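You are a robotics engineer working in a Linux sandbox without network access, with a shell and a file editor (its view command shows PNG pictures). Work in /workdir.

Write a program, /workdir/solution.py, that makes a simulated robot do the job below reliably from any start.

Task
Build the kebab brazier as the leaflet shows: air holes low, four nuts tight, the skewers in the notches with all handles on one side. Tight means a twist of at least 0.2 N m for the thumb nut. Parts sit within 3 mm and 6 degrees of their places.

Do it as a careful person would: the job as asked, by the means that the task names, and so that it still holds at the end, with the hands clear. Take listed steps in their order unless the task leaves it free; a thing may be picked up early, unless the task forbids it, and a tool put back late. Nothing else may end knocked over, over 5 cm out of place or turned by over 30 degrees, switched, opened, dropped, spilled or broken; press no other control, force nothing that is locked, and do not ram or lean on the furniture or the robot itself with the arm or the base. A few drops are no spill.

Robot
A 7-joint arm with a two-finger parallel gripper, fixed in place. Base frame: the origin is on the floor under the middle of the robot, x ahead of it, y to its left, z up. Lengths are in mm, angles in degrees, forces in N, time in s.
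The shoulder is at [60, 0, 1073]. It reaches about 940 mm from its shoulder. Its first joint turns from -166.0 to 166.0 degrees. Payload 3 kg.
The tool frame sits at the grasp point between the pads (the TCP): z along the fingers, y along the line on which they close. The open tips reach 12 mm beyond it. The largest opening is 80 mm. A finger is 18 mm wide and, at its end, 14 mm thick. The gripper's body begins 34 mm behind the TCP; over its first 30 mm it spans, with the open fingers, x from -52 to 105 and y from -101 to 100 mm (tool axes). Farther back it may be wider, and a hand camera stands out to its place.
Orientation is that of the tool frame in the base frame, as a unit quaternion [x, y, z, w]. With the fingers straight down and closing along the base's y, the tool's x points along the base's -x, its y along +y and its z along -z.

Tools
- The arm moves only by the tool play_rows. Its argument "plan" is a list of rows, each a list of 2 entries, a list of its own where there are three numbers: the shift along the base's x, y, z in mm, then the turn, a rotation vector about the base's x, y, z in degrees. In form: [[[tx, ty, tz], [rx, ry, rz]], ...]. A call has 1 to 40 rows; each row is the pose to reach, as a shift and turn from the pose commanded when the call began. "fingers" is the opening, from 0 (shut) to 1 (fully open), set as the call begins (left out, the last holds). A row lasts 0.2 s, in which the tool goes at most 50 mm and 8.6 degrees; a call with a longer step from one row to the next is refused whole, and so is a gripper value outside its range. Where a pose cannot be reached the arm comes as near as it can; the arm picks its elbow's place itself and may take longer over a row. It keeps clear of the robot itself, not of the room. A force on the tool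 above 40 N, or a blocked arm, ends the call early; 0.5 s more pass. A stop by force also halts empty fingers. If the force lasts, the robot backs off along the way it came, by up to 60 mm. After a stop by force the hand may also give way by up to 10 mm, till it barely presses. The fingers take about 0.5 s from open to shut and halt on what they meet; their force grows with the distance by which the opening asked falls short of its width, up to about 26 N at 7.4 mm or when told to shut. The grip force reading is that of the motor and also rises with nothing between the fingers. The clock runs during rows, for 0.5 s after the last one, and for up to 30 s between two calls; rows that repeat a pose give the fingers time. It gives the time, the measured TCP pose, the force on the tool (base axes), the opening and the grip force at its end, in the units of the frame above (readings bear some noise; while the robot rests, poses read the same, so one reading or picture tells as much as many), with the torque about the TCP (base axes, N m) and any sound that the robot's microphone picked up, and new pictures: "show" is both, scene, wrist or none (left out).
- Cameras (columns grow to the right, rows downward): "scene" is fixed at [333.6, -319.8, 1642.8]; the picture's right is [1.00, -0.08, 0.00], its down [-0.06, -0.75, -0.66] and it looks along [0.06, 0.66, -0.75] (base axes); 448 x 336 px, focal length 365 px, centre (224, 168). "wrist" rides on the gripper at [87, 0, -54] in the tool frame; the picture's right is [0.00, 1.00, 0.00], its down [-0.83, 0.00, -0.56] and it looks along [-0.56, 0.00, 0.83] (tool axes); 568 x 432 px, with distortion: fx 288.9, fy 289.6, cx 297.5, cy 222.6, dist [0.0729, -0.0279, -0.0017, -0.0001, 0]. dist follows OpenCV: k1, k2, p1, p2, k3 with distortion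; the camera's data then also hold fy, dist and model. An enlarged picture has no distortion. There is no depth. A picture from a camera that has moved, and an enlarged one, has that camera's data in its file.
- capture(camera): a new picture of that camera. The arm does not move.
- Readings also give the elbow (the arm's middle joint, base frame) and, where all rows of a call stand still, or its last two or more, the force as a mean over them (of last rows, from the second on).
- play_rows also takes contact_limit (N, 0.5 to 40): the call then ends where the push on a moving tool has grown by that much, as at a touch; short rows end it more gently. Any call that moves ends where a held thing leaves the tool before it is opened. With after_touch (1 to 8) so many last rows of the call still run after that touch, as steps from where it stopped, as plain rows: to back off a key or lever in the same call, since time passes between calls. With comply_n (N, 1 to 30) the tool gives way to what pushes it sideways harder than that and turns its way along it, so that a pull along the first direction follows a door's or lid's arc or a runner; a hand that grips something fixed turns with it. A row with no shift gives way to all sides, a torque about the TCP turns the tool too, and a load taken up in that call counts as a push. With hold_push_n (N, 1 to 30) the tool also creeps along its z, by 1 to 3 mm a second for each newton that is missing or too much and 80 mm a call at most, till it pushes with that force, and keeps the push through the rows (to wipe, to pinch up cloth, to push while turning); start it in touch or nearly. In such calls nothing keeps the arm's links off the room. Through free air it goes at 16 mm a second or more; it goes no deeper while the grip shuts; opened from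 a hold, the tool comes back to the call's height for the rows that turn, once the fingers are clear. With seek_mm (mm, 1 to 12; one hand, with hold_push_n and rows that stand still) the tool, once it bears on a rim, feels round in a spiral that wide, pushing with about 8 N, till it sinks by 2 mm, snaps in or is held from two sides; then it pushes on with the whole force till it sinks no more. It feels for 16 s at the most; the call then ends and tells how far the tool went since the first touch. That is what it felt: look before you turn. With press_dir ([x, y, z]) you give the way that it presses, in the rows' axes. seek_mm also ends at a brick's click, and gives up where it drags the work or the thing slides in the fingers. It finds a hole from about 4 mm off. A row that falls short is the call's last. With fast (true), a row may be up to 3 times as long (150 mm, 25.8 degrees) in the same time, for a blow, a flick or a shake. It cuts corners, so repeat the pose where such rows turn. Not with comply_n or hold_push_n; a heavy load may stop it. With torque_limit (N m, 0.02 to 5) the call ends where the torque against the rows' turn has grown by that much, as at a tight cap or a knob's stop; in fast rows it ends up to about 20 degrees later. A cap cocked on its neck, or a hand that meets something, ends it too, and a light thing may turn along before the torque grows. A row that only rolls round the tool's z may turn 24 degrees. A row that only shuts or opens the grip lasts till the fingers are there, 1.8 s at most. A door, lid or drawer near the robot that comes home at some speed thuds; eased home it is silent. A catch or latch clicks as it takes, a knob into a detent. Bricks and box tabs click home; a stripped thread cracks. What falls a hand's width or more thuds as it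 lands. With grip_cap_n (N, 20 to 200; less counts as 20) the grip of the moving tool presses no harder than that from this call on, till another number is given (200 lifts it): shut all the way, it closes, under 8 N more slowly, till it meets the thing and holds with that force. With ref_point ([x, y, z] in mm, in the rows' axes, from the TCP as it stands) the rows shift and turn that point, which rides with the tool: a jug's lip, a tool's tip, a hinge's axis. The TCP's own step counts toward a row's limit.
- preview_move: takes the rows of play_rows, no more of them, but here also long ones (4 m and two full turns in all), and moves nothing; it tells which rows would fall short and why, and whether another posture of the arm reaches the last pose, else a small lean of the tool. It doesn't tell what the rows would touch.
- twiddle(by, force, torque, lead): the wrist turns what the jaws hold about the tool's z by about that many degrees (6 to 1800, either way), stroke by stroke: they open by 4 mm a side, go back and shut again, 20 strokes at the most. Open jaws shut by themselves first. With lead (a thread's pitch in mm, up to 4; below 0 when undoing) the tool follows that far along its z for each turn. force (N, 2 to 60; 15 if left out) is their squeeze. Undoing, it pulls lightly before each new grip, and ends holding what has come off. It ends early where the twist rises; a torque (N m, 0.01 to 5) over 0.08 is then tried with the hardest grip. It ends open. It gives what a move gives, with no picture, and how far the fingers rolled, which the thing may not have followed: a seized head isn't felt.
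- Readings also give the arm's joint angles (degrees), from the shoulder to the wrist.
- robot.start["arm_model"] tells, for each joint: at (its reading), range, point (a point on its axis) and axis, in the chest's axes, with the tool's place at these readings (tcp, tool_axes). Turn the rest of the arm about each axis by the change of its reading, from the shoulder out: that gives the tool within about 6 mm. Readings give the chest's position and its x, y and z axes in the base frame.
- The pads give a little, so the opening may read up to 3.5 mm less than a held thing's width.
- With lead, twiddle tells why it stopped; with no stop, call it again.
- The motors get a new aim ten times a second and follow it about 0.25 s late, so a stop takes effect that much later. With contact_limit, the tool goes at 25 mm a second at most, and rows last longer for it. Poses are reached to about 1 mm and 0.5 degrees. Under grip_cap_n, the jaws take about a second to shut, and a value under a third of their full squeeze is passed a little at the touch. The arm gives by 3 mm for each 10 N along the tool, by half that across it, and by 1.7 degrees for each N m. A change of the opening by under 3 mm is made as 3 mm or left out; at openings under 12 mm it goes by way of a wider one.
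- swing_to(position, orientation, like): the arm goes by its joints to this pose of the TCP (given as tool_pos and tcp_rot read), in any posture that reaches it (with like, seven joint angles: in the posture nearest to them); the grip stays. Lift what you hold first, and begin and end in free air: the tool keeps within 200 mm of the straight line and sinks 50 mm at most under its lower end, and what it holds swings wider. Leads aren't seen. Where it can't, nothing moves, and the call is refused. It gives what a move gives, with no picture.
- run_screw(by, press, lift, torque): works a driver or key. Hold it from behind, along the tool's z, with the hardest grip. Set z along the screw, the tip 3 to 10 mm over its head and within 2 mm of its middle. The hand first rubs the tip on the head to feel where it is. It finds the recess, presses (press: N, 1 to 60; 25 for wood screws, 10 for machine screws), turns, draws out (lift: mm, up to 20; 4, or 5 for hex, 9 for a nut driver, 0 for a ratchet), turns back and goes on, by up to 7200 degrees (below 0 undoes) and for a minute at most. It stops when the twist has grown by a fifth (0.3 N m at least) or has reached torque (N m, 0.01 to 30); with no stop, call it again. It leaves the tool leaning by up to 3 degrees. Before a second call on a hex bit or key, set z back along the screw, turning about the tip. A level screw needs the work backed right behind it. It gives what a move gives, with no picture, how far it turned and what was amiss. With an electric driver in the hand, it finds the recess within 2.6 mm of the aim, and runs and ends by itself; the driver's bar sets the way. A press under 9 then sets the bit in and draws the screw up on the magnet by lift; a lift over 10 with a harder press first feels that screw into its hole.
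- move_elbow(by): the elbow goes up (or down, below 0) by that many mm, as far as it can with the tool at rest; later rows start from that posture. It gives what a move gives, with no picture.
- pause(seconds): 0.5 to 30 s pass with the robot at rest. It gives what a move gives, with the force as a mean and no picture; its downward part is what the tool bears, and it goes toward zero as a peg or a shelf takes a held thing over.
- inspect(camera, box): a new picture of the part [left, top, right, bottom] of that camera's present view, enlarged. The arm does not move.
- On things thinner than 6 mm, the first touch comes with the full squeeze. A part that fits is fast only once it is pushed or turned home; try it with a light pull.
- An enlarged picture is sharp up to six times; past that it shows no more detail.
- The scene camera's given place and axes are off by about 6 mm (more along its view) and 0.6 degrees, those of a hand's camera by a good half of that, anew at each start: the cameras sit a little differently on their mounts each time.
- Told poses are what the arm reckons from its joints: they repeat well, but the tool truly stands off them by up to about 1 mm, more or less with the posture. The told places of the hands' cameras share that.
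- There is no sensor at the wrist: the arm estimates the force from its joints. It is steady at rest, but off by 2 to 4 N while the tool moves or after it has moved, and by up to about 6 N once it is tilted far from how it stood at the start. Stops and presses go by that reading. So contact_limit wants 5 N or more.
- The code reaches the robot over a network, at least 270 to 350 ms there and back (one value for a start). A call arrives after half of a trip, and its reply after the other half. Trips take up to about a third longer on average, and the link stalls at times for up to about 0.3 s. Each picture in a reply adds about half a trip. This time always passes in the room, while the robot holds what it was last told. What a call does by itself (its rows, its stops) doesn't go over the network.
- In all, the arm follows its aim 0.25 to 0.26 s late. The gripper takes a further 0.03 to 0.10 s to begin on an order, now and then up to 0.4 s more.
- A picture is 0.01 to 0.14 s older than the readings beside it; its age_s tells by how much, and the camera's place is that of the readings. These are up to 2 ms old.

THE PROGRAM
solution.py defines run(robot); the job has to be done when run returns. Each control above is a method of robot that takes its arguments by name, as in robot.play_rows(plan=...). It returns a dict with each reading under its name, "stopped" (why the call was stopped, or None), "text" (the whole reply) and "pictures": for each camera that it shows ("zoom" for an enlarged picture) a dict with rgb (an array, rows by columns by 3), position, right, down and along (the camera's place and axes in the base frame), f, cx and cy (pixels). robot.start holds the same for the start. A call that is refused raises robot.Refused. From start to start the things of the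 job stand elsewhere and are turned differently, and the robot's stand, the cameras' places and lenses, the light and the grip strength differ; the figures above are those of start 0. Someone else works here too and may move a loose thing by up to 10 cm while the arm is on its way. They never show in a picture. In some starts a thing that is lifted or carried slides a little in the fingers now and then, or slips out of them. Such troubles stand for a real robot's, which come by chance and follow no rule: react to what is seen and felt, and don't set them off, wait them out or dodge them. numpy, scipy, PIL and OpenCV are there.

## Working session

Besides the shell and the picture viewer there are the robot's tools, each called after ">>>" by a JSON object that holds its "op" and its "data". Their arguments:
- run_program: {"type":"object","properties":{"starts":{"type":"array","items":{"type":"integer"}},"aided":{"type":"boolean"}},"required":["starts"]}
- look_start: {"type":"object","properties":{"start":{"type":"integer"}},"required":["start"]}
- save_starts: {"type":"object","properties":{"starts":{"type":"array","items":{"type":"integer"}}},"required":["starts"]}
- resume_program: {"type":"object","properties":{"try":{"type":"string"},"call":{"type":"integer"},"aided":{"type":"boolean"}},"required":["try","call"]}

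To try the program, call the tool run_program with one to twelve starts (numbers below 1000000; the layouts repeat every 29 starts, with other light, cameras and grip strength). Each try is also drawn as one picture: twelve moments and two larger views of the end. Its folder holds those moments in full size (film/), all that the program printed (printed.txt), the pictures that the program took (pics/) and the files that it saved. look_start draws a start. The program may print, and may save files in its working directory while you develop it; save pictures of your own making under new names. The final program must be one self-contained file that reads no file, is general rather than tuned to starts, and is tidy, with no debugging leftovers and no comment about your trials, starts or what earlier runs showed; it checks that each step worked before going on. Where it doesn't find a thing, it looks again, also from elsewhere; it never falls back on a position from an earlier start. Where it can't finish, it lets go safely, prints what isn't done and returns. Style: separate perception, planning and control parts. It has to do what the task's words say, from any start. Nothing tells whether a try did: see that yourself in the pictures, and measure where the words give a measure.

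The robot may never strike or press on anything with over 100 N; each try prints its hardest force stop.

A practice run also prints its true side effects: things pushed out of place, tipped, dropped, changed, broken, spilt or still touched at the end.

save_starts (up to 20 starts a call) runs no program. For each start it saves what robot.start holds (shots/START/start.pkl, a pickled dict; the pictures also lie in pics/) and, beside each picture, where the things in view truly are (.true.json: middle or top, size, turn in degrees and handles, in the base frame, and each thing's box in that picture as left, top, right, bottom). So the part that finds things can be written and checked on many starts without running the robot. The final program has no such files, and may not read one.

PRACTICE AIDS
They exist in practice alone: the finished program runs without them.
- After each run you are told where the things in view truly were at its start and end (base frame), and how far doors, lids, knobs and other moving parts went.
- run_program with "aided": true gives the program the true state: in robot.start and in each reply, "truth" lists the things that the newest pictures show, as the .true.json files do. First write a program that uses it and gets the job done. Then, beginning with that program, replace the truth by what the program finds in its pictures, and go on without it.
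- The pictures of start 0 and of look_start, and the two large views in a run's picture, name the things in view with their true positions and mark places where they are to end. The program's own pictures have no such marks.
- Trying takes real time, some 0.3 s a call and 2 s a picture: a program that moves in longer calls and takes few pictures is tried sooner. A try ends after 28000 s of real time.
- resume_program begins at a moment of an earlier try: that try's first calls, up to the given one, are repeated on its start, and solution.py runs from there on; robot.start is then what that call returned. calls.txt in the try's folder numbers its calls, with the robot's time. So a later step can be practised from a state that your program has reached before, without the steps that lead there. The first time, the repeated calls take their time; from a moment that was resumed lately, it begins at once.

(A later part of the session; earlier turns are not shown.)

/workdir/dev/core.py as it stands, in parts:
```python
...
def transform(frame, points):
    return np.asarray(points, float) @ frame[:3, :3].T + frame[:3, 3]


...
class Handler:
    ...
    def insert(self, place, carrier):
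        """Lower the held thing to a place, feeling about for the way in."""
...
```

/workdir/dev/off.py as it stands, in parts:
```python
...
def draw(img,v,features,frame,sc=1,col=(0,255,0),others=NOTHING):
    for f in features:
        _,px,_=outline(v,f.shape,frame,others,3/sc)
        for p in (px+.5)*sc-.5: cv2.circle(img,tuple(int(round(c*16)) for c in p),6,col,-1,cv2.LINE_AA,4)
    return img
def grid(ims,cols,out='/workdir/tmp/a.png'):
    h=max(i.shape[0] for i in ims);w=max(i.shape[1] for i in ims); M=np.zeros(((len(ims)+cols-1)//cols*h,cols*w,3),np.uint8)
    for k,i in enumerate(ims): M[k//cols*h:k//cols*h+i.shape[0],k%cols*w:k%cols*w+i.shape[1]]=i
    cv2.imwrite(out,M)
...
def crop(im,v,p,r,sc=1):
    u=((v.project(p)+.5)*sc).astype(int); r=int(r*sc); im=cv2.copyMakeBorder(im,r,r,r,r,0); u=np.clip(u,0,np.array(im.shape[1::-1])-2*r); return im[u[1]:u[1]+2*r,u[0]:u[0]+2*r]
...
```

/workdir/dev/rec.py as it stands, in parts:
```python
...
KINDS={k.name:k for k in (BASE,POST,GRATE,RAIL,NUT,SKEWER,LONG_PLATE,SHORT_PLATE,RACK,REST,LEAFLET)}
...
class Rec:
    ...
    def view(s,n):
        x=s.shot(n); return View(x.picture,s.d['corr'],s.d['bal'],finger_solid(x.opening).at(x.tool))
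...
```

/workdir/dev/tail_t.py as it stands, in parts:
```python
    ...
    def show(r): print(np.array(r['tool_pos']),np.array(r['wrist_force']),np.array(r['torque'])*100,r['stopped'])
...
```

View /workdir/tmp/a.png

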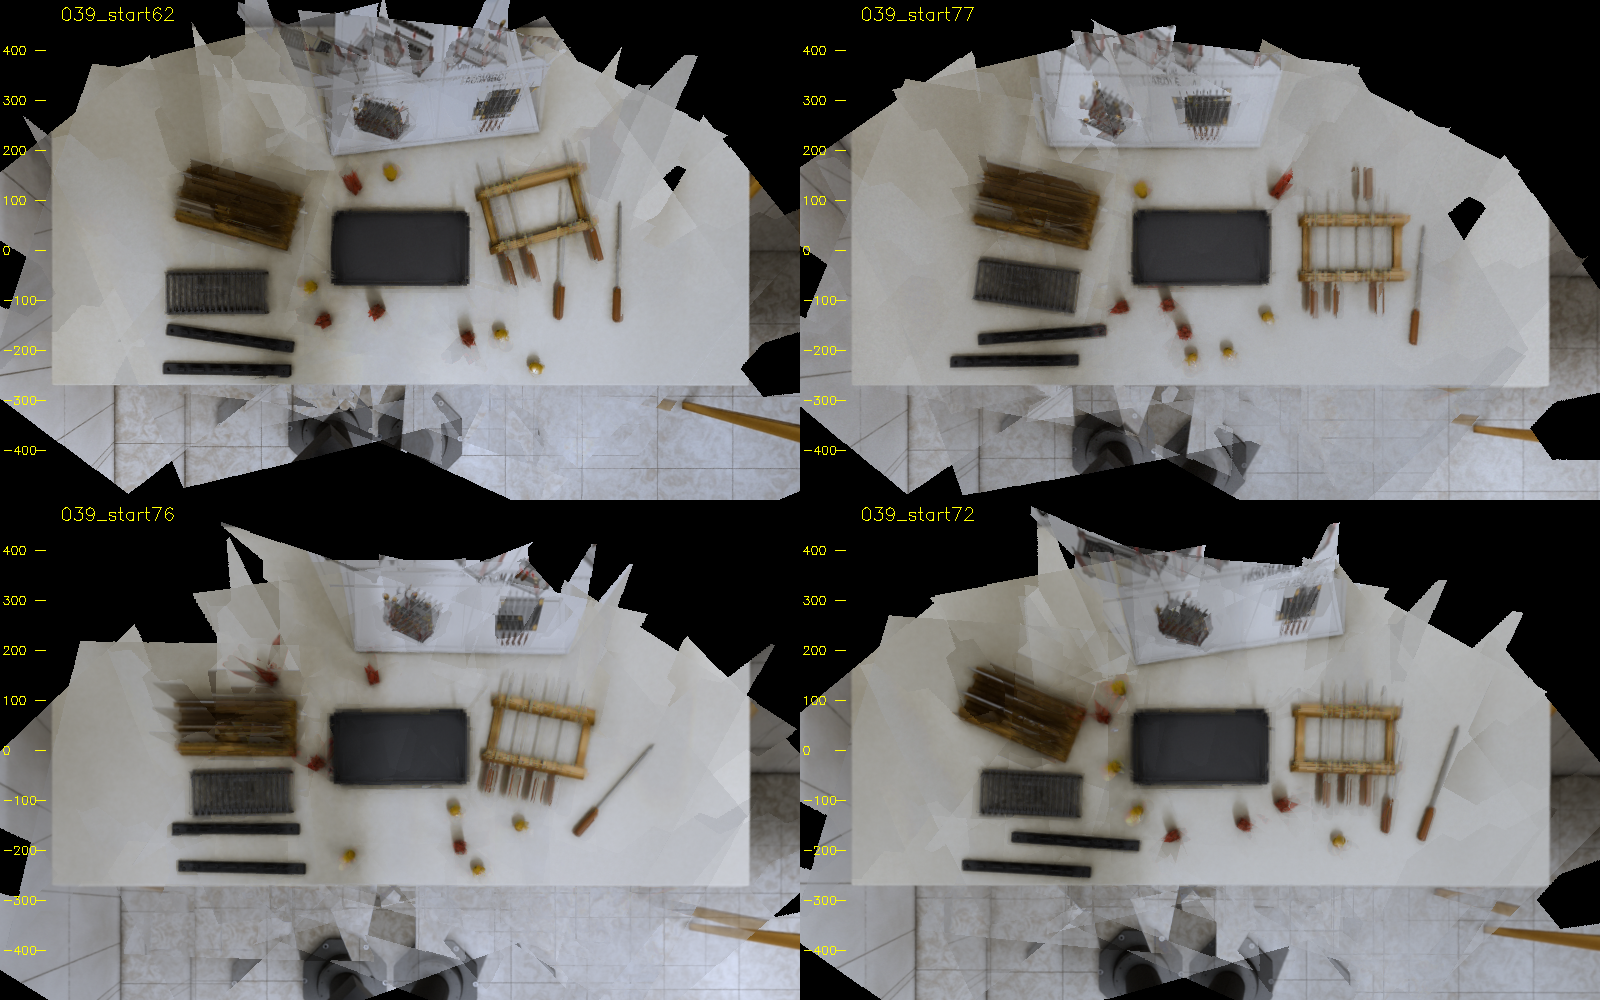

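```bash
cd /workdir && sed -n '/PLAN #125/,/PLAN #202/p' runs/039_start73/out.txt | cut -c1-150 | sed 's/  */ /g'; python3 - <<'E'
import sys; sys.path.insert(0,'/workdir/dev')
from rec import *
R=Rec('039_start73'); ims=[]
for e in R.events:
    if e['n'] in (184,186) and e['what']=='standing':
        v=R.view(e['n']); im=show(v,2); k=KINDS[e['kind']]; draw(im,v,k.features,e['fit'][0],2); ims.append(crop(im,v,transform(e['fit'][0],(0,0,50)),190,2))
grid(ims,2)
E
```

```text
 258 PLAN #125 tow long plate [-279. 67. 5.] -> [-264. 31. 5.] w3 x0 p0 r5>p0 r5 t4 cost 34 open 23.0 16.0
 264 see #128 long plate 274/294 [-1.2 0.1 0. -0.1] ERR [-1.2 0.7 0.1] yaw -0.3 tilt 0/0
 267 see #130 long plate 380/410 [-1. -0.5 0. 0. ] ERR [-2.4 0.7 0.1] yaw -0.3 tilt 0/0
 273 grasped 2.5
 282 PLAN #137 seat long plate [-266. 30. 5.] -> [ 0. -55. 18.] w3 x27 p0 r0>p0 r0 t0 cost 0 open 23.0 16.0
 290 see #140 long plate 261/280 [ 2.1 -4.6 0. -0.3] ERR [-0.8 -1.7 0.1] yaw 0.4 tilt 0/5
 293 see #142 long plate 335/364 [ 0.1 -0.2 0. -0.1] ERR [-0.7 -1.9 0.1] yaw 0.3 tilt 0/5
 300 grasped 2.5
 308 base #150 70/153 [ 0.1 0.6 -0. ]
 308 see #150 post 12/17 [ 0.1 -2.9 0. 1.5] ERR [-0.8 1. 0.1] yaw 1.4 tilt 0/0
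 308 see #150 post 53/83 [0.4 3.8 0. 0.1] ERR [-0.5 0.5 0.1] yaw -0.1 tilt 0/0
 310 held #152 251/251 [-0.2 -0. 0.1 0. 0.1 -0. ] ERR [ 0.2 0.4 -0.3] yaw 0.1 tilt 0/0
 317 lower 6 gap -2.3 F [-0.2 0.1 -2.4] o 2.5 
 317 held #155 243/243 [ 0. -0.2 -0. -0. 0. 0.1] ERR [-0.3 0.4 -0.2] yaw 0.1 tilt 0/0
 323 lower 6 gap -0.3 F [1.2 0.8 2.4] o 2.5 
 328 inspect ERR [ -0.5 0.3 -52.9] yaw -0.1 tilt 0/0
 328 see #159 long plate 308/308 [ 0. -0.1 0. 0.3] ERR [0.4 0.3 0.1] yaw 0.2 tilt 0/0
 328 PLAN #159 seat long plate [-280. 70. 5.] -> [-0. 55. 18.] w3 x27 p0 r5>p0 r0 t0 cost 8 open 23.0 16.0
 335 see #162 long plate 112/276 [ 0.4 -6.1 0. -1.1] ERR [0.2 0.9 0.1] yaw -0.3 tilt 0/7
 338 see #164 long plate 179/366 [-0.5 -1.9 0. 0.4] ERR [-1. -0.6 0.1] yaw 0.1 tilt 0/7
 345 grasped 2.5
 356 base #172 50/73 [-0.5 -2. 0.5]
 356 see #172 post 16/17 [-0.4 -0.7 0. 2.8] ERR [-1.2 -0.1 0.1] yaw 3.3 tilt 0/0
 356 see #172 post 64/95 [-0.1 2.3 0. -0.4] ERR [-0.2 0.8 0.1] yaw 0.2 tilt 0/0
 358 held #174 235/235 [-0.7 -0.2 0.3 0. 0.2 0. ] ERR [-0.1 -0.2 -0.3] yaw 0.2 tilt 0/0
 368 lower 6 gap -2.6 F [ 0.9 0.9 -2.8] o 2.5 
 368 held #177 233/233 [ 0. -0.1 -0.1 0.1 0. 0. ] ERR [ 0.9 0.5 -0.4] yaw 0.2 tilt 0/0
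 374 lower 6 gap -0.1 F [1.7 0.7 2.5] o 2.5 
 378 inspect ERR [ 0.3 1.1 -52.9] yaw 0.2 tilt 0/0
 378 see #181 long plate 304/304 [ 0. -0.6 0. 0. ] ERR [-0.1 0.6 0.1] yaw 0.2 tilt 0/0
 378 PLAN #181 seat short plate [-188. 21. 5.] -> [115. -0. 18.] w3 x0 p0 r0>p0 r0 t0 cost 1 open 23.0 16.0
 386 see #184 short plate 59/134 [ 0.2 1. 0. -0.8] ERR [ 6.2 11.7 0.1] yaw 0.0 tilt 0/7
 389 see #186 short plate 89/180 [-1.2 0. 0. -0.5] ERR [ 5.1 12.1 0.1] yaw -0.5 tilt 0/7
 393 SETBACK #188 the hand did not get round the short plate [array([-189., 22., 35.])]
 422 REVIEW #202 short plate
 422 chk base 150/246 [ 0.7 -1. 0. -0.4] 
 422 chk rack 1521/3034 [ 0.2 1.3 0. -0.8] 
 422 chk grate 1383/2574 [-1.9 0.2 0. 1.5] ERR [11.9 15.4 -0.4] yaw 0.1 tilt 0/0
 422 chk short plate 135/414 [-0.1 -1. 0. -0.1] ERR [3.2 8.5 0.1] yaw -0.1 tilt 0/0
 422 seek short plate 101/131
 422 chk short plate 189/422 [ 3.3 -1. 0. 0.3] ERR [7.7 9.9 0.1] yaw -0.2 tilt 0/7
 422 chk short plate 98/295 [-0. 4.5 0. 0.5] ERR [ 40.1 -53. 13.1] yaw 68.5 tilt 0/7
 422 chk short plate 0/0 [0. 0. 0. 0.] ERR [ 206.1 -218.7 13.1] yaw 68.0 tilt 0/7
 422 chk short plate 135/414 [-0.1 -1. 0. -0.1] ERR [3.2 8.5 0.1] yaw -0.1 tilt 0/0
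 422 chk short plate 171/420 [-0.6 -0.8 0. 0.1] ERR [ 4.6 10.8 0.1] yaw 0.1 tilt 0/7
 422 FOUND short plate [-213. 14. 35.] tilt 3 rack ERR [-16.6 23. 0.1] yaw -0.2 tilt 3/7
 422 seek grate 2051/2548
 422 chk grate 1393/2598 [-1.9 0.1 0. 1.4] ERR [11.9 15.4 -0.4] yaw 0.0 tilt 0/0
 422 chk grate 375/2897 [ 0.7 1.1 0. -0.1] ERR [ 316. -159.1 17.6] yaw -2.1 tilt 0/0
 422 FOUND grate [-337. -110. 26.] tilt 0 None ERR [-1.1 1.2 -0.4] yaw 0.4 tilt 0/0
 422 seek short plate 120/194
 422 chk short plate 135/414 [-0.1 -1. 0. -0.1] ERR [3.2 8.5 0.1] yaw -0.1 tilt 0/0
 422 chk short plate 98/295 [-0. 4.5 0. 0.5] ERR [ 40.1 -53. 13.1] yaw 68.5 tilt 0/7
 422 chk short plate 0/0 [0. 0. 0. 0.] ERR [ 206.1 -218.7 13.1] yaw 68.0 tilt 0/7
 422 chk short plate 135/414 [-0.1 -1. 0. -0.1] ERR [3.2 8.5 0.1] yaw -0.1 tilt 0/0
 422 chk short plate 117/262 [-3.6 0.5 0. -0.4] ERR [ 2.3 13.2 0.1] yaw -0.4 tilt 0/7
 422 FOUND short plate [-306. -29. 33.] tilt 171 rack ERR [ 3.6 6.4 -2.1] yaw -0.4 tilt 171/0
 422 PLAN #202 seat short plate [-214. 15. 5.] -> [115. 0. 18.] w3 x0 p-5 r2>p-6 r0 t0 cost 1 open 23.0 16.0
```

```bash
cd /workdir; wc -l src/*.py; cp -r src tmp/src_ctx9_start
```

```text
    19 src/00_head.py
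   191 src/10_geometry.py
    78 src/15_colours.py
   205 src/20_parts.py
   216 src/30_camera.py
    91 src/35_search.py
    74 src/40_calibration.py
   191 src/45_scene.py
    55 src/47_tracking.py
   175 src/48_fallen.py
    83 src/50_kinematics.py
    72 src/55_grips.py
   351 src/60_planner.py
   117 src/70_arm.py
    78 src/75_survey.py
   278 src/80_handler.py
   126 src/90_builder.py
  2400 total
```

```bash
cd /workdir; cat src/00_head.py src/10_geometry.py src/20_parts.py src/50_kinematics.py src/55_grips.py
```

```text
"""Builds the kebab brazier of the leaflet. Lengths are in mm, angles in degrees, forces in N."""

from collections import namedtuple
from copy import copy
from itertools import product

import cv2
import numpy as np
from scipy.ndimage import gaussian_filter1d, minimum_filter1d
from scipy.spatial import cKDTree
from scipy.spatial.transform import Rotation


class Setback(Exception):
    """Something did not work out; the suspects are the things that may no longer be where they were."""

    def __init__(self, reason, *suspects):
        super().__init__(reason)
        self.suspects = suspects
# ----------------------------------------------------------------------------
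# Geometry: poses are 4 x 4 matrices, shapes are lists of convex vertex sets
# ----------------------------------------------------------------------------

UP = np.array([0.0, 0.0, 1.0])
CUBE = np.array(list(product((-1.0, 1.0), repeat=3)))


def pose(position=(0, 0, 0), rotation=None):
    result = np.eye(4)
    result[:3, 3] = position
    if rotation is not None:
        result[:3, :3] = rotation
    return result


def shift(x=0.0, y=0.0, z=0.0):
    return pose((x, y, z))


def turn(x=0.0, y=0.0, z=0.0):
    """The pose of a rotation vector in degrees."""
    return pose(rotation=cv2.Rodrigues(np.radians([x, y, z]))[0])


def level_pose(x, y, z, yaw):
    return shift(x, y, z) @ turn(z=yaw)


def nudge(step):
    """The pose of a six-vector: shift in mm, then rotation vector in degrees."""
    return shift(*step[:3]) @ turn(*step[3:6])


def inverse(frame):
    return pose(-frame[:3, :3].T @ frame[:3, 3], frame[:3, :3].T)


def transform(frame, points):
    return np.asarray(points, float) @ frame[:3, :3].T + frame[:3, 3]


def about(point, frame):
    """A move that is made about a point instead of the origin."""
    return pose(point) @ frame @ pose(np.negative(point))


def rotation_between(start, end):
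    """Rotation vector in degrees, base axes, that takes one pose's axes to the other's."""
    return np.degrees(cv2.Rodrigues(end[:3, :3] @ start[:3, :3].T)[0][:, 0])


def distance(first, second):
    return float(np.linalg.norm(first[:3, 3] - second[:3, 3]))


def angle(first, second):
    return float(np.linalg.norm(rotation_between(first, second)))


def blend(start, end, share):
    rotation = turn(*(rotation_between(start, end) * share))[:3, :3] @ start[:3, :3]
    return pose(start[:3, 3] + (end[:3, 3] - start[:3, 3]) * share, rotation)


def bearing(vector):
    return float(np.degrees(np.arctan2(vector[1], vector[0])))


def yaw_of(frame):
    return bearing(frame[:3, 0])


def tilt_of(frame):
    return float(np.degrees(np.arccos(np.clip(frame[2, 2], -1, 1))))


def lean_of(tool):
    """How far the fingers point away from straight down."""
    return 180 - tilt_of(tool)


def roll_of(frame):
    """How far a pose's y is off the level."""
    return float(np.degrees(np.arcsin(min(abs(frame[2, 1]), 1))))


def heading(degrees):
    return np.array([np.cos(np.radians(degrees)), np.sin(np.radians(degrees)), 0.0])


def wrap(degrees, period=360.0):
    return (degrees + period / 2) % period - period / 2


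def unit(vector):
    return vector / (np.linalg.norm(vector, axis=-1, keepdims=True) + 1e-12)


def downward(position, yaw, pitch=0.0, roll=0.0):
    """Tool pose with the fingers down and the camera toward yaw; pitch raises the camera."""
    return level_pose(*position, yaw) @ turn(x=180) @ turn(x=roll) @ turn(y=pitch)


def box(xs, ys, zs):
    return np.array([(x, y, z) for x in xs for y in ys for z in zs], float)


def lathe(*rings, centre=(0, 0), sides=24):
    """A convex solid of revolution about z, from (radius, z) rings."""
    angles = np.arange(sides) * 2 * np.pi / sides
    return np.vstack([np.c_[centre[0] + radius * np.cos(angles), centre[1] + radius * np.sin(angles),
                            np.full(sides, z)] for radius, z in rings])


def placed(frame, shape):
    return [transform(frame, piece) for piece in shape]


def both(value):
    return (-value, value)


def spaced(low, high, step):
    return np.linspace(low, high, int(np.ceil(abs(high - low) / step - 1e-6)) + 1)


class Solid:
    """A union of boxes, for telling what touches and what hides a point."""

    def __init__(self, frames, halves):
        self.frames = np.reshape(frames, (-1, 4, 4))
        self.halves = np.reshape(halves, (-1, 3))

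    @classmethod
    def of(cls, *extents):
        extents = np.array(extents, float)
        return cls([pose(extent.mean(1)) for extent in extents], np.ptp(extents, axis=2) / 2)

    @classmethod
    def union(cls, solids):
        solids = [cls([], []), *solids]
        return cls(np.vstack([solid.frames for solid in solids]), np.vstack([solid.halves for solid in solids]))

    def __add__(self, other):
        return Solid.union([self, other])

    def at(self, frame):
        return Solid(frame @ self.frames, self.halves)

    def grown(self, margin):
        return Solid(self.frames, np.maximum(self.halves + margin, 0))

    def local(self, points):
        return (np.reshape(points, (1, -1, 3)) - self.frames[:, None, :3, 3]) @ self.frames[:, :3, :3]

    def corners(self):
        return list((CUBE * self.halves[:, None]) @ self.frames[:, :3, :3].swapaxes(1, 2) + self.frames[:, None, :3, 3])

    def skin(self, step):
        """Points all over the surface."""
        points = []
        for frame, half in zip(self.frames, self.halves):
            lines = [spaced(-size, size, step) for size in half]
            for axis in range(3):
                points.append(transform(frame, box(*lines[:axis], both(half[axis]), *lines[axis + 1:])))
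        return np.unique(np.round(np.vstack(points), 2), axis=0)

    def gap(self, columns):
        """The least distance to any of the points (3 x n); below 0 if one lies inside."""
        axes = self.frames[:, :3, :3].swapaxes(1, 2)
        beyond = np.abs(axes @ columns - axes @ self.frames[:, :3, 3:]) - self.halves[:, :, None]
        depth = beyond.max(1).min(initial=np.inf)
        return float(depth if depth <= 0 else np.sqrt((np.maximum(beyond, 0) ** 2).sum(1).min(initial=np.inf)))

    def contains(self, points):
        return np.any(np.all(np.abs(self.local(points)) <= self.halves[:, None], axis=2), axis=0)

    def hides(self, eye, points, margin=0.0):
        start = self.local(eye)
        way = self.local(points) - start + 1e-9
        reach = (self.halves[:, None] + margin) / np.abs(way)
        enter, leave = (-start / way - reach).max(2), (-start / way + reach).min(2)
        return np.any((enter < leave) & (enter < 1) & (leave > 0), axis=0)


NOTHING = Solid.union([])


def lowest(solid):
    return np.vstack(solid.corners())[:, 2].min()
# ----------------------------------------------------------------------------
# The things of the job. Each has its origin under its middle and x along its length.
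# ----------------------------------------------------------------------------

Feature = namedtuple("Feature", "shape colour")
Patch = namedtuple("Patch", "solid colour")
CORNERS = [(1, 1), (-1, 1), (-1, -1), (1, -1)]
ROD_X, ROD_Y, ROD_TOP = 115.0, 55.0, 100.0
FLOOR = 18.0
WALL = 62.0
NOTCH_PITCH = 38.0
SLOT_PITCH, SLOT_FLOOR = 42.0, 5.0
NUT_TRAVEL = 6.8


class Kind:
    """What one kind of thing takes up, and what shows of it.

    Its features show over the table, its details over the base, and its marks when it has fallen.
    """

    def __init__(self, name, solid, features, patches, folds=2, stances=(np.eye(4),), details=None, marks=None):
        self.name = name
        self.solid = solid
        self.features = features
        self.details = details or features
        self.marks = marks or features
        self.patches = patches
        self.colours = [patch.colour for patch in patches]
        self.folds = folds
        self.stances = list(stances)
        corners = np.vstack(solid.corners())
        self.middle = (corners.min(0) + corners.max(0)) / 2
        self.size = np.ptp(corners, axis=0)
        self.skin = solid.skin(10.0 if self.size.max() > 300 else 5.0)

    def twins(self, frame):
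        """The poses in which the thing looks the same."""
        return [frame @ turn(z=360 * index / self.folds) for index in range(self.folds)]

    def resting(self, attitude):
        """The thing in an attitude, with its middle over the origin and its lowest point at height 0."""
        corners = np.vstack([piece for feature in self.marks for piece in feature.shape])
        return shift(*-transform(attitude, self.middle)[:2], -transform(attitude, corners)[:, 2].min()) @ attitude


class Thing:
    """One thing. Its carrier is the base or the rack, if it sits in one; its stand is where it last rested."""

    def __init__(self, kind, frame, carrier=None):
        self.kind = kind
        self.pose = self.home = self.stand = frame
        self.carrier = carrier
        self.fallen = self.tight = False
        self.failed_grips = []

    @property
    def centre(self):
        return transform(self.pose, self.kind.middle)

    @property
    def solid(self):
        return self.kind.solid.at(self.pose)

    @property
    def skin(self):
        return transform(self.pose, self.kind.skin)


def base_kind():
    tray = Solid.of((both(130.6), both(71), (13.7, 23.5)))
    rods = Solid.of(*[((ROD_X * x - 3, ROD_X * x + 3), (ROD_Y * y - 3, ROD_Y * y + 3), (FLOOR, ROD_TOP))
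                      for x, y in CORNERS])
    rims = Solid.of(*[extent for side in (-1, 1) for extent in (
        (both(130.6), (side * 67.5, side * 71)[::side], (0, 23.5)), ((side * 127, side * 130.6)[::side], both(71), (0, 23.5)))])
    floor = Solid.of((both(130.6), both(71), (8, FLOOR)))
    return Kind("base", floor + rims + rods, [Feature(tray.corners(), BLACK)], [Patch(tray, BLACK)])


def post_kind():
    tops = [box((3.5, 9.7), (3.5, 9.7), [WALL]) * (x, y, 1) for x, y in CORNERS]
    block = np.vstack([box((5, 8.45), (5, 8.45), [0]), box((2.5, 10.95), (2.5, 10.95), (2.5, 59)), tops[0]])
    sides = Feature([block * (x, y, 1) for x, y in CORNERS] + [lathe((5.7, 0), (5.7, 61))], RED)
    solid = Solid.of((both(11), both(11), (0, WALL)))
    return Kind("post", solid, [sides], [Patch(solid, RED)], folds=4, details=[sides, Feature(tops, MIRROR)])


def plate_kind(name, length, holes):
    solid = Solid.of((both(length / 2), both(1.25), (0, 60)))
    edge = box(both(length / 2), both(1.27), (59.9, 60))
    sheet = np.vstack([box(both(length / 2), both(1.27), (5, 60)), box(both(length / 2 - 2.5), both(1.27), [0])])
    row = Solid.of(*[((x - 3.5, x + 3.5), both(3.5), (8.5, 15.5)) for x in holes])
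    holes = [transform(shift(x, 0, 12) @ turn(x=90), lathe((3.75, 0), sides=12)) for x in holes]
    return Kind(name, solid, [Feature([edge], STEEL), Feature([edge], MIRROR)], [Patch(row, HOLE)],
                details=[Feature([edge], MIRROR), Feature([sheet], MIRROR)],
                marks=[Feature([sheet], MIRROR), Feature(holes, MIRROR)])


def grate_kind():
    bars = Solid.of((both(100), both(42), (0, 12)))
    tops = [box((x - 2, x + 2), both(37.5), [12]) for x in range(-96, 97, 12)]
    sides = [box(both(100), (y - 2, y + 2), [12]) for y in both(40)]
    handle = [transform(shift(0, 0, 47) @ turn(y=90), lathe((4, -23), (4, 23), sides=8))]
    handle += [np.vstack([lathe((4, 12), centre=(24 * side, 0), sides=8), lathe((4, 47), centre=(21 * side, 0), sides=8)])
               for side in (-1, 1)]
    return Kind("grate", bars + Solid.of((both(28), both(4), (12, 51))),
                [Feature(tops + sides, MIRROR), Feature(handle, MIRROR)], [Patch(bars, IRON), Patch(bars, BLACK)],
                details=[Feature(tops, SHEEN), Feature(sides + handle, MIRROR)])


def rail_kind():
    bar = Solid.of((both(127), both(11), (0, 6)))
    ends = np.r_[-102.5, NOTCH_PITCH * np.arange(-2, 3), 102.5]
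    teeth = [np.vstack([box((left + 3.5, right - 3.5), both(3), (6, 13)), box((left + 7.5, right - 7.5), both(3), [18])])
             for left, right in zip(ends, ends[1:])]
    holes = [lathe((3.8, 6), centre=(x, 0), sides=12) for x in both(ROD_X)]
    whole = Feature(bar.corners() + teeth, BLACK)
    return Kind("rail", bar + Solid.of((both(99), both(3), (6, 18))), [whole], [Patch(bar, BLACK)],
                details=[Feature(bar.corners(), MIRROR), Feature(teeth, SHEEN)],
                marks=[whole, Feature(teeth + holes, MIRROR)])


def nut_kind():
    shape = [lathe((13.4, 14.5), (13.4, 24.7), (11, 26)), lathe((6.8, 0), (6.8, 15)), lathe((9, 0), (6.8, 4.5))]
    head = Solid.of((both(13.5), both(8), (14.5, 26)), (both(8), both(13.5), (14.5, 26)))
    return Kind("nut", head + Solid.of((both(8), both(8), (0, 14.5))), [Feature(shape, BRASS)],
                [Patch(head, BRASS)], folds=24, details=[Feature(shape, MIRROR)])


def skewer_kind():
    """Unlike the others, a skewer has its origin on its axis. The point is at +x."""
    handle = Solid.of(((-120, -56), both(8), both(8)))
    blade = Solid.of(((-56, 120), both(2.5), both(2.5)))
    grip = transform(turn(y=90), lathe((5.8, -120), (7.75, -113.5), (7.75, -60.5), (6.8, -56)))
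    steel = np.vstack([box((-56, 108), both(2.5), both(2.5)), [(120, 0, 0)]])
    stances = [shift(-90, 0, height) @ turn(y=dip) @ shift(90) for height, dip in ((9, 1.9), (24.5, 0), (13, -12))]
    return Kind("skewer", handle + blade, [Feature([grip], BROWN), Feature([steel], MIRROR)],
                [Patch(handle, BROWN)], 1, stances)


def rack_kind():
    bars = Solid.of(*[(both(114), (SLOT_PITCH * slot + side * 2.1, SLOT_PITCH * slot + side * 12)[::side], (0, 22))
                      for slot in (-1, 0, 1) for side in (-1, 1)])
    whole = Solid.of((both(114), both(54), (0, 22)))
    middle_plate = Solid.of((both(108), both(1.5), (64, 65)))
    tops = [corners[corners[:, 2] > 0] for corners in bars.corners()]
    return Kind("rack", bars + Solid.of((both(114), both(54), (0, SLOT_FLOOR))),
                [Feature(whole.corners(), WOOD), Feature(tops, MIRROR)], [Patch(whole, WOOD), Patch(middle_plate, GLEAM)])


def rest_kind():
    bars = Solid.of(*[(both(104), (55 * side - 7, 55 * side + 7), (0, 22)) for side in (-1, 1)],
                    *[((86 * side - 7, 86 * side + 7), both(48), (0, 10)) for side in (-1, 1)])
    return Kind("skewer rest", bars, [Feature(bars.corners(), WOOD)], [Patch(bars, WOOD)])


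def leaflet_kind():
    lean = turn(x=60)
    sheet = Solid.of((both(214), (0, 305), (-4, 0))).at(lean)
    figures = Solid.of(((65, 140), (33, 75), (0, 0)), ((-147, -57), (25, 80), (0, 0))).at(lean)
    face = transform(lean, box(both(214), (0, 305), [0]))
    return Kind("leaflet", sheet, [Feature([face], MIRROR)], [Patch(figures, INK)], folds=1)


BASE, POST, GRATE, RAIL, NUT, SKEWER = base_kind(), post_kind(), grate_kind(), rail_kind(), nut_kind(), skewer_kind()
LONG_PLATE, SHORT_PLATE = plate_kind("long plate", 216, range(-88, 89, 22)), plate_kind("short plate", 96, (-26, 0, 26))
PLATES = (LONG_PLATE, SHORT_PLATE)
RACK, REST, LEAFLET = rack_kind(), rest_kind(), leaflet_kind()
RACK_LOAD = ([(LONG_PLATE, shift(0, y, SLOT_FLOOR)) for y in (0, SLOT_PITCH)]
             + [(SHORT_PLATE, shift(x, -SLOT_PITCH, SLOT_FLOOR)) for x in both(64)])

POST_TOP = FLOOR + WALL
SKEWER_OFFSET = 23.5
SEATS = {POST: [shift(ROD_X * x, ROD_Y * y, FLOOR) for x, y in CORNERS],
         LONG_PLATE: [shift(0, y, FLOOR) for y in both(ROD_Y)],
         SHORT_PLATE: [level_pose(x, 0, FLOOR, 90) for x in both(ROD_X)],
         GRATE: [shift(0, 0, FLOOR)],
         RAIL: [shift(0, y, POST_TOP) for y in both(ROD_Y)],
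         NUT: [shift(ROD_X * x, ROD_Y * y, POST_TOP + 6) for x, y in CORNERS],
         SKEWER: [level_pose(NOTCH_PITCH * notch, -SKEWER_OFFSET, POST_TOP + 9, 90) for notch in range(-2, 3)]}
STEPS = list(SEATS)


def in_slot(kind, frame):
    """A plate's pose in the rack's frame, set squarely into the nearest slot."""
    x, y, _ = transform(frame, kind.middle)
    return shift(x, y - wrap(y, SLOT_PITCH), SLOT_FLOOR) @ kind.resting(pose(rotation=np.round(frame[:3, :3])))


def pad_solid(opening):
    return Solid.of(*[(both(9), (side * opening / 2, side * (opening / 2 + 9.1))[::side], (-4.7, 10.05))
                      for side in (-1, 1)])


def finger_solid(opening):
    half = opening / 2
    return Solid.of(*[extent for side in (-1, 1) for extent in (
        (both(9), (side * half, side * (half + 14))[::side], (-5, 12)),
        (both(9), (side * (half + 5), side * (half + 21))[::side], (-15, -5)),
        (both(10), (side * (half + 5), side * (half + 26))[::side], (-34, -15)))])


HAND_BODY = Solid.of((both(24), both(101), (-50, -34)), (both(32), both(101), (-105, -50)),
                     ((-52, -30), both(16), (-72, -35)), ((72, 110), both(16), (-80, -46)),
                     ((30, 80), both(10), (-95, -60)), (both(55), both(55), (-260, -105)))
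# ----------------------------------------------------------------------------
# Planning: the arm's kinematics
# ----------------------------------------------------------------------------

class Kinematics:
    """Forward and inverse kinematics, with the elbow kept up unless the wrist needs it aside."""

    STRETCH_MARGIN = 4.0
    JOINT_MARGIN = np.array([10.0, 8.0, 10.0, 6.0, 10.0, 8.0, 8.0])
    SWIVELS = (0, 30, -30, 60, -60)

    def __init__(self, start):
        model = start["arm_model"]
        chest = pose(start["chest position"], np.array(start["chest axes"], float).T)
        self.rest = np.array(model["at"], float)
        self.limits = np.array(model["range"], float)
        self.points = transform(chest, model["point"])
        self.axes = unit(np.array(model["axis"], float) @ chest[:3, :3].T)
        self.tool = chest @ pose(model["tcp"], Rotation.from_matrix(np.array(model["tool_axes"]).T).as_matrix())
        self.shoulder = self.points[1]
        self.span = np.linalg.norm(self.points[3] - self.points[1]) + np.linalg.norm(self.points[5] - self.points[3])
        wrist = transform(inverse(self.tool), self.points[5])
        self.wrist_back, self.wrist_aside = -wrist[2], np.hypot(wrist[0], wrist[1])

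    def chain(self, joints):
        """The tool's pose and each joint's point and axis."""
        frame, points, axes = np.eye(4), [], []
        for point, axis, change in zip(self.points, self.axes, joints - self.rest):
            points.append(frame[:3, :3] @ point + frame[:3, 3])
            axes.append(frame[:3, :3] @ axis)
            link = turn(*(axis * change))
            link[:3, 3] = point - link[:3, :3] @ point
            frame = frame @ link
        return frame @ self.tool, np.array(points), np.array(axes)

    def forward(self, joints):
        return self.chain(joints)[0]

    def way(self, start, end, step):
        """The tool's poses as the joints go evenly from one posture to another, by at most step degrees."""
        return [self.forward(start + share * (end - start))
                for share in spaced(0, 1, step / max(np.abs(end - start).max(), step))]

    def slack(self, tool):
        """How many mm of the arm's length are to spare at a pose."""
        shoulder = transform(inverse(tool), self.shoulder)
        aside = np.hypot(shoulder[0], shoulder[1]) - self.wrist_aside
        return self.span - self.STRETCH_MARGIN - np.hypot(aside, shoulder[2] + self.wrist_back)

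    def azimuth(self, point):
        return bearing(point - self.shoulder)

    def radius(self, point):
        return float(np.linalg.norm((point - self.shoulder)[:2]))

    def leeway(self, joints):
        """How many degrees each joint may still turn."""
        return np.minimum(joints - self.limits[:, 0], self.limits[:, 1] - joints)

    def solve(self, tool):
        """Joint angles for a pose, or None if it is out of reach or too near a joint's end."""
        if self.slack(tool) < 0:
            return None
        azimuth = self.azimuth(transform(tool, (0, 0, -self.wrist_back)))
        plain = np.array([azimuth, 25.0, 0.0, 105.0, 0.0, 55.0, azimuth - bearing(np.cross(UP, tool[:3, 1])) + 180])
        for swivel in self.SWIVELS:
            joints = self.converge(tool, plain, swivel)
            if joints is None or np.all(self.leeway(joints) > self.JOINT_MARGIN):
                return joints
            plain = plain if swivel else joints
        return None

    def converge(self, tool, joints, swivel):
        for _ in range(40):
            frame, points, axes = self.chain(joints)
            error = np.r_[tool[:3, 3] - frame[:3, 3], 5 * rotation_between(frame, tool), swivel - joints[2]]
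            if np.linalg.norm(error) < 0.3:
                middle = self.limits[6].mean()
                return np.r_[joints[:6], middle + wrap(joints[6] - middle)]
            jacobian = np.vstack([np.radians(np.cross(axes, frame[:3, 3] - points)).T, 5 * axes.T, np.eye(7)[2]])
            step = np.linalg.solve(jacobian.T @ jacobian + 0.002 * np.eye(7), jacobian.T @ error)
            joints = joints + step * min(1.0, 25 / np.abs(step).max())
        return None
# ----------------------------------------------------------------------------
# Planning: the ways to take each thing, and the ways to set it down short of its seat
# ----------------------------------------------------------------------------

Grip = namedtuple("Grip", "tool width cost exact sink")
PITCHES = (0, 6, -6, 13, -13, 21, -21, 32, 45)
FINE_PITCHES = (*PITCHES, 17, -17, 26, -26, 38)
TURNING_PITCHES = (0, 10, -10, 20, -20, -26, 30, -35, 38, 45, -45)


def grips(width, spots, pitches=PITCHES, rolls=(0,), yaws=(0,), exact=True):
    """Grips in a thing's own frame: at each spot (x, height of the fingertips, cost) with each lean of the tool.

    Only an exact grip serves to put the thing in its seat; the others serve to set it aside.
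    """
    found = []
    for (x, tips, cost), pitch, roll, yaw in product(spots, pitches, rolls, yaws):
        tool = downward((x, 0, 0), yaw, pitch, roll)
        rise = tips - transform(tool, box(both(9), [0], [12]))[:, 2].min()
        found.append(Grip(shift(z=rise) @ tool, width, cost + abs(pitch) / 5 + abs(roll) / 2, exact, 0.0))
    return found


def turning_grips(lying, width, spots, sink=0.0):
    """Grips on a thing that lies otherwise than it should; the hand goes on by sink if it touches nothing."""
    return [grip._replace(tool=inverse(lying) @ grip.tool, cost=10 + grip.cost / 2, sink=sink)
            for grip in grips(width, spots, TURNING_PITCHES, yaws=(0, 180), exact=False)]


def plate_grips(kind, spots, high):
    """By the faces at the top edge, or by the two long edges where the plate lies flat."""
    flat, overturned, along = kind.resting(turn(x=90)), kind.resting(turn(x=180)), (0, 25, -25)
    return (grips(3, spots, PITCHES[:7]) + grips(3, [spots[0], high], (32, -32, 45, -45), exact=False)
            + turning_grips(flat, 60, [(x, -4, abs(x) / 4) for x in along])
            + turning_grips(flat, 60, [(x, 0.7, 8 + abs(x) / 4) for x in along], sink=2.5)
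            + turning_grips(overturned, 3, [(0, 44, 0)]))


GRIPS = {POST: grips(22, [(0, 42, 0), (0, 45, 4)], FINE_PITCHES)
         + grips(22, [(0, 48, 12)], FINE_PITCHES, exact=False)
         + grips(31, [(0, 42, 14), (0, 46, 18)], FINE_PITCHES, yaws=(22, -22, 45), exact=False)
         + turning_grips(POST.resting(turn(y=90)), 22, [(14, 3, 0), (0, 3, 4), (20, 8, 6), (-18, 6, 12)])
         + turning_grips(POST.resting(turn(y=180)), 22, [(0, 42, 0)]),
         LONG_PLATE: plate_grips(LONG_PLATE, [(27, 42, 0), (36, 42, 3)], (0, 42, 3)),
         SHORT_PLATE: plate_grips(SHORT_PLATE, [(0, 44, 0)], (24, 44, 3)),
         GRATE: grips(8, [(0, 35, 0)]) + grips(8, [(0, 41, 8)], exact=False),
         RAIL: grips(6, [(0, 8, 0)]) + grips(6, [(19, 9, 12), (-19, 9, 12)], exact=False)
         + turning_grips(shift(0, 3, 11) @ turn(x=90), 6, [(0, 16, 0)]),
         NUT: grips(26, [(0, 14, 0)], [0]) + grips(26, [(0, 14, 0)], FINE_PITCHES[1:], exact=False)
         + turning_grips(NUT.resting(turn(y=90)), 26, [(6, 4, 0), (6, 8, 4)])
         + turning_grips(NUT.resting(turn(y=180)), 26, [(0, 1.5, 0), (0, 5, 8)]),
         SKEWER: grips(16, [(-70, -6, 0), (-90, -6, 5), (-105, -6, 10)], PITCHES, (0, 10, -10, 20, -20), (0, 180))
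         + grips(5, [(5, -6, 10), (-35, -5, 13), (45, -6, 13), (5, -4.5, 14), (45, -3.2, 20)], PITCHES, (0,), (0, 180))}
TOW_GRIPS = grips(3, [(0, 26, 0)], [0]) + grips(3, [(0, 38, 2), (30, 38, 8)], PITCHES[:5])

Halt = namedtuple("Halt", "rank site release rest")
TABLE, SLOT, WALLS = "table", "slot of the rack", "top of the walls"


def halt(kind, rank, release, rest=None, site=TABLE):
    """Let go in one attitude, a thing comes to rest in another; rank is how many more halts it may need."""
    return Halt(rank, site, kind.resting(release), kind.resting(release if rest is None else rest))


HALTS = {POST: [halt(POST, 0, turn()), halt(POST, 1, turn(y=90))],
         GRATE: [halt(GRATE, 0, turn())],
         RAIL: [halt(RAIL, 0, turn()), halt(RAIL, 0, turn(x=50), turn(), WALLS), halt(RAIL, 1, turn(x=90))],
         NUT: [halt(NUT, 0, turn()), halt(NUT, 0, turn(y=15), turn()),
               *[halt(NUT, 1, turn(y=tilt), turn(y=73)) for tilt in (73, 90, 108)], halt(NUT, 2, turn(y=180))],
         SKEWER: [halt(SKEWER, 0, SKEWER.stances[0])],
         **{kind: [halt(kind, 0, turn(), site=SLOT), halt(kind, 1, turn(y=90), site=SLOT), halt(kind, 2, turn(x=90))]
            for kind in PLATES}}
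```

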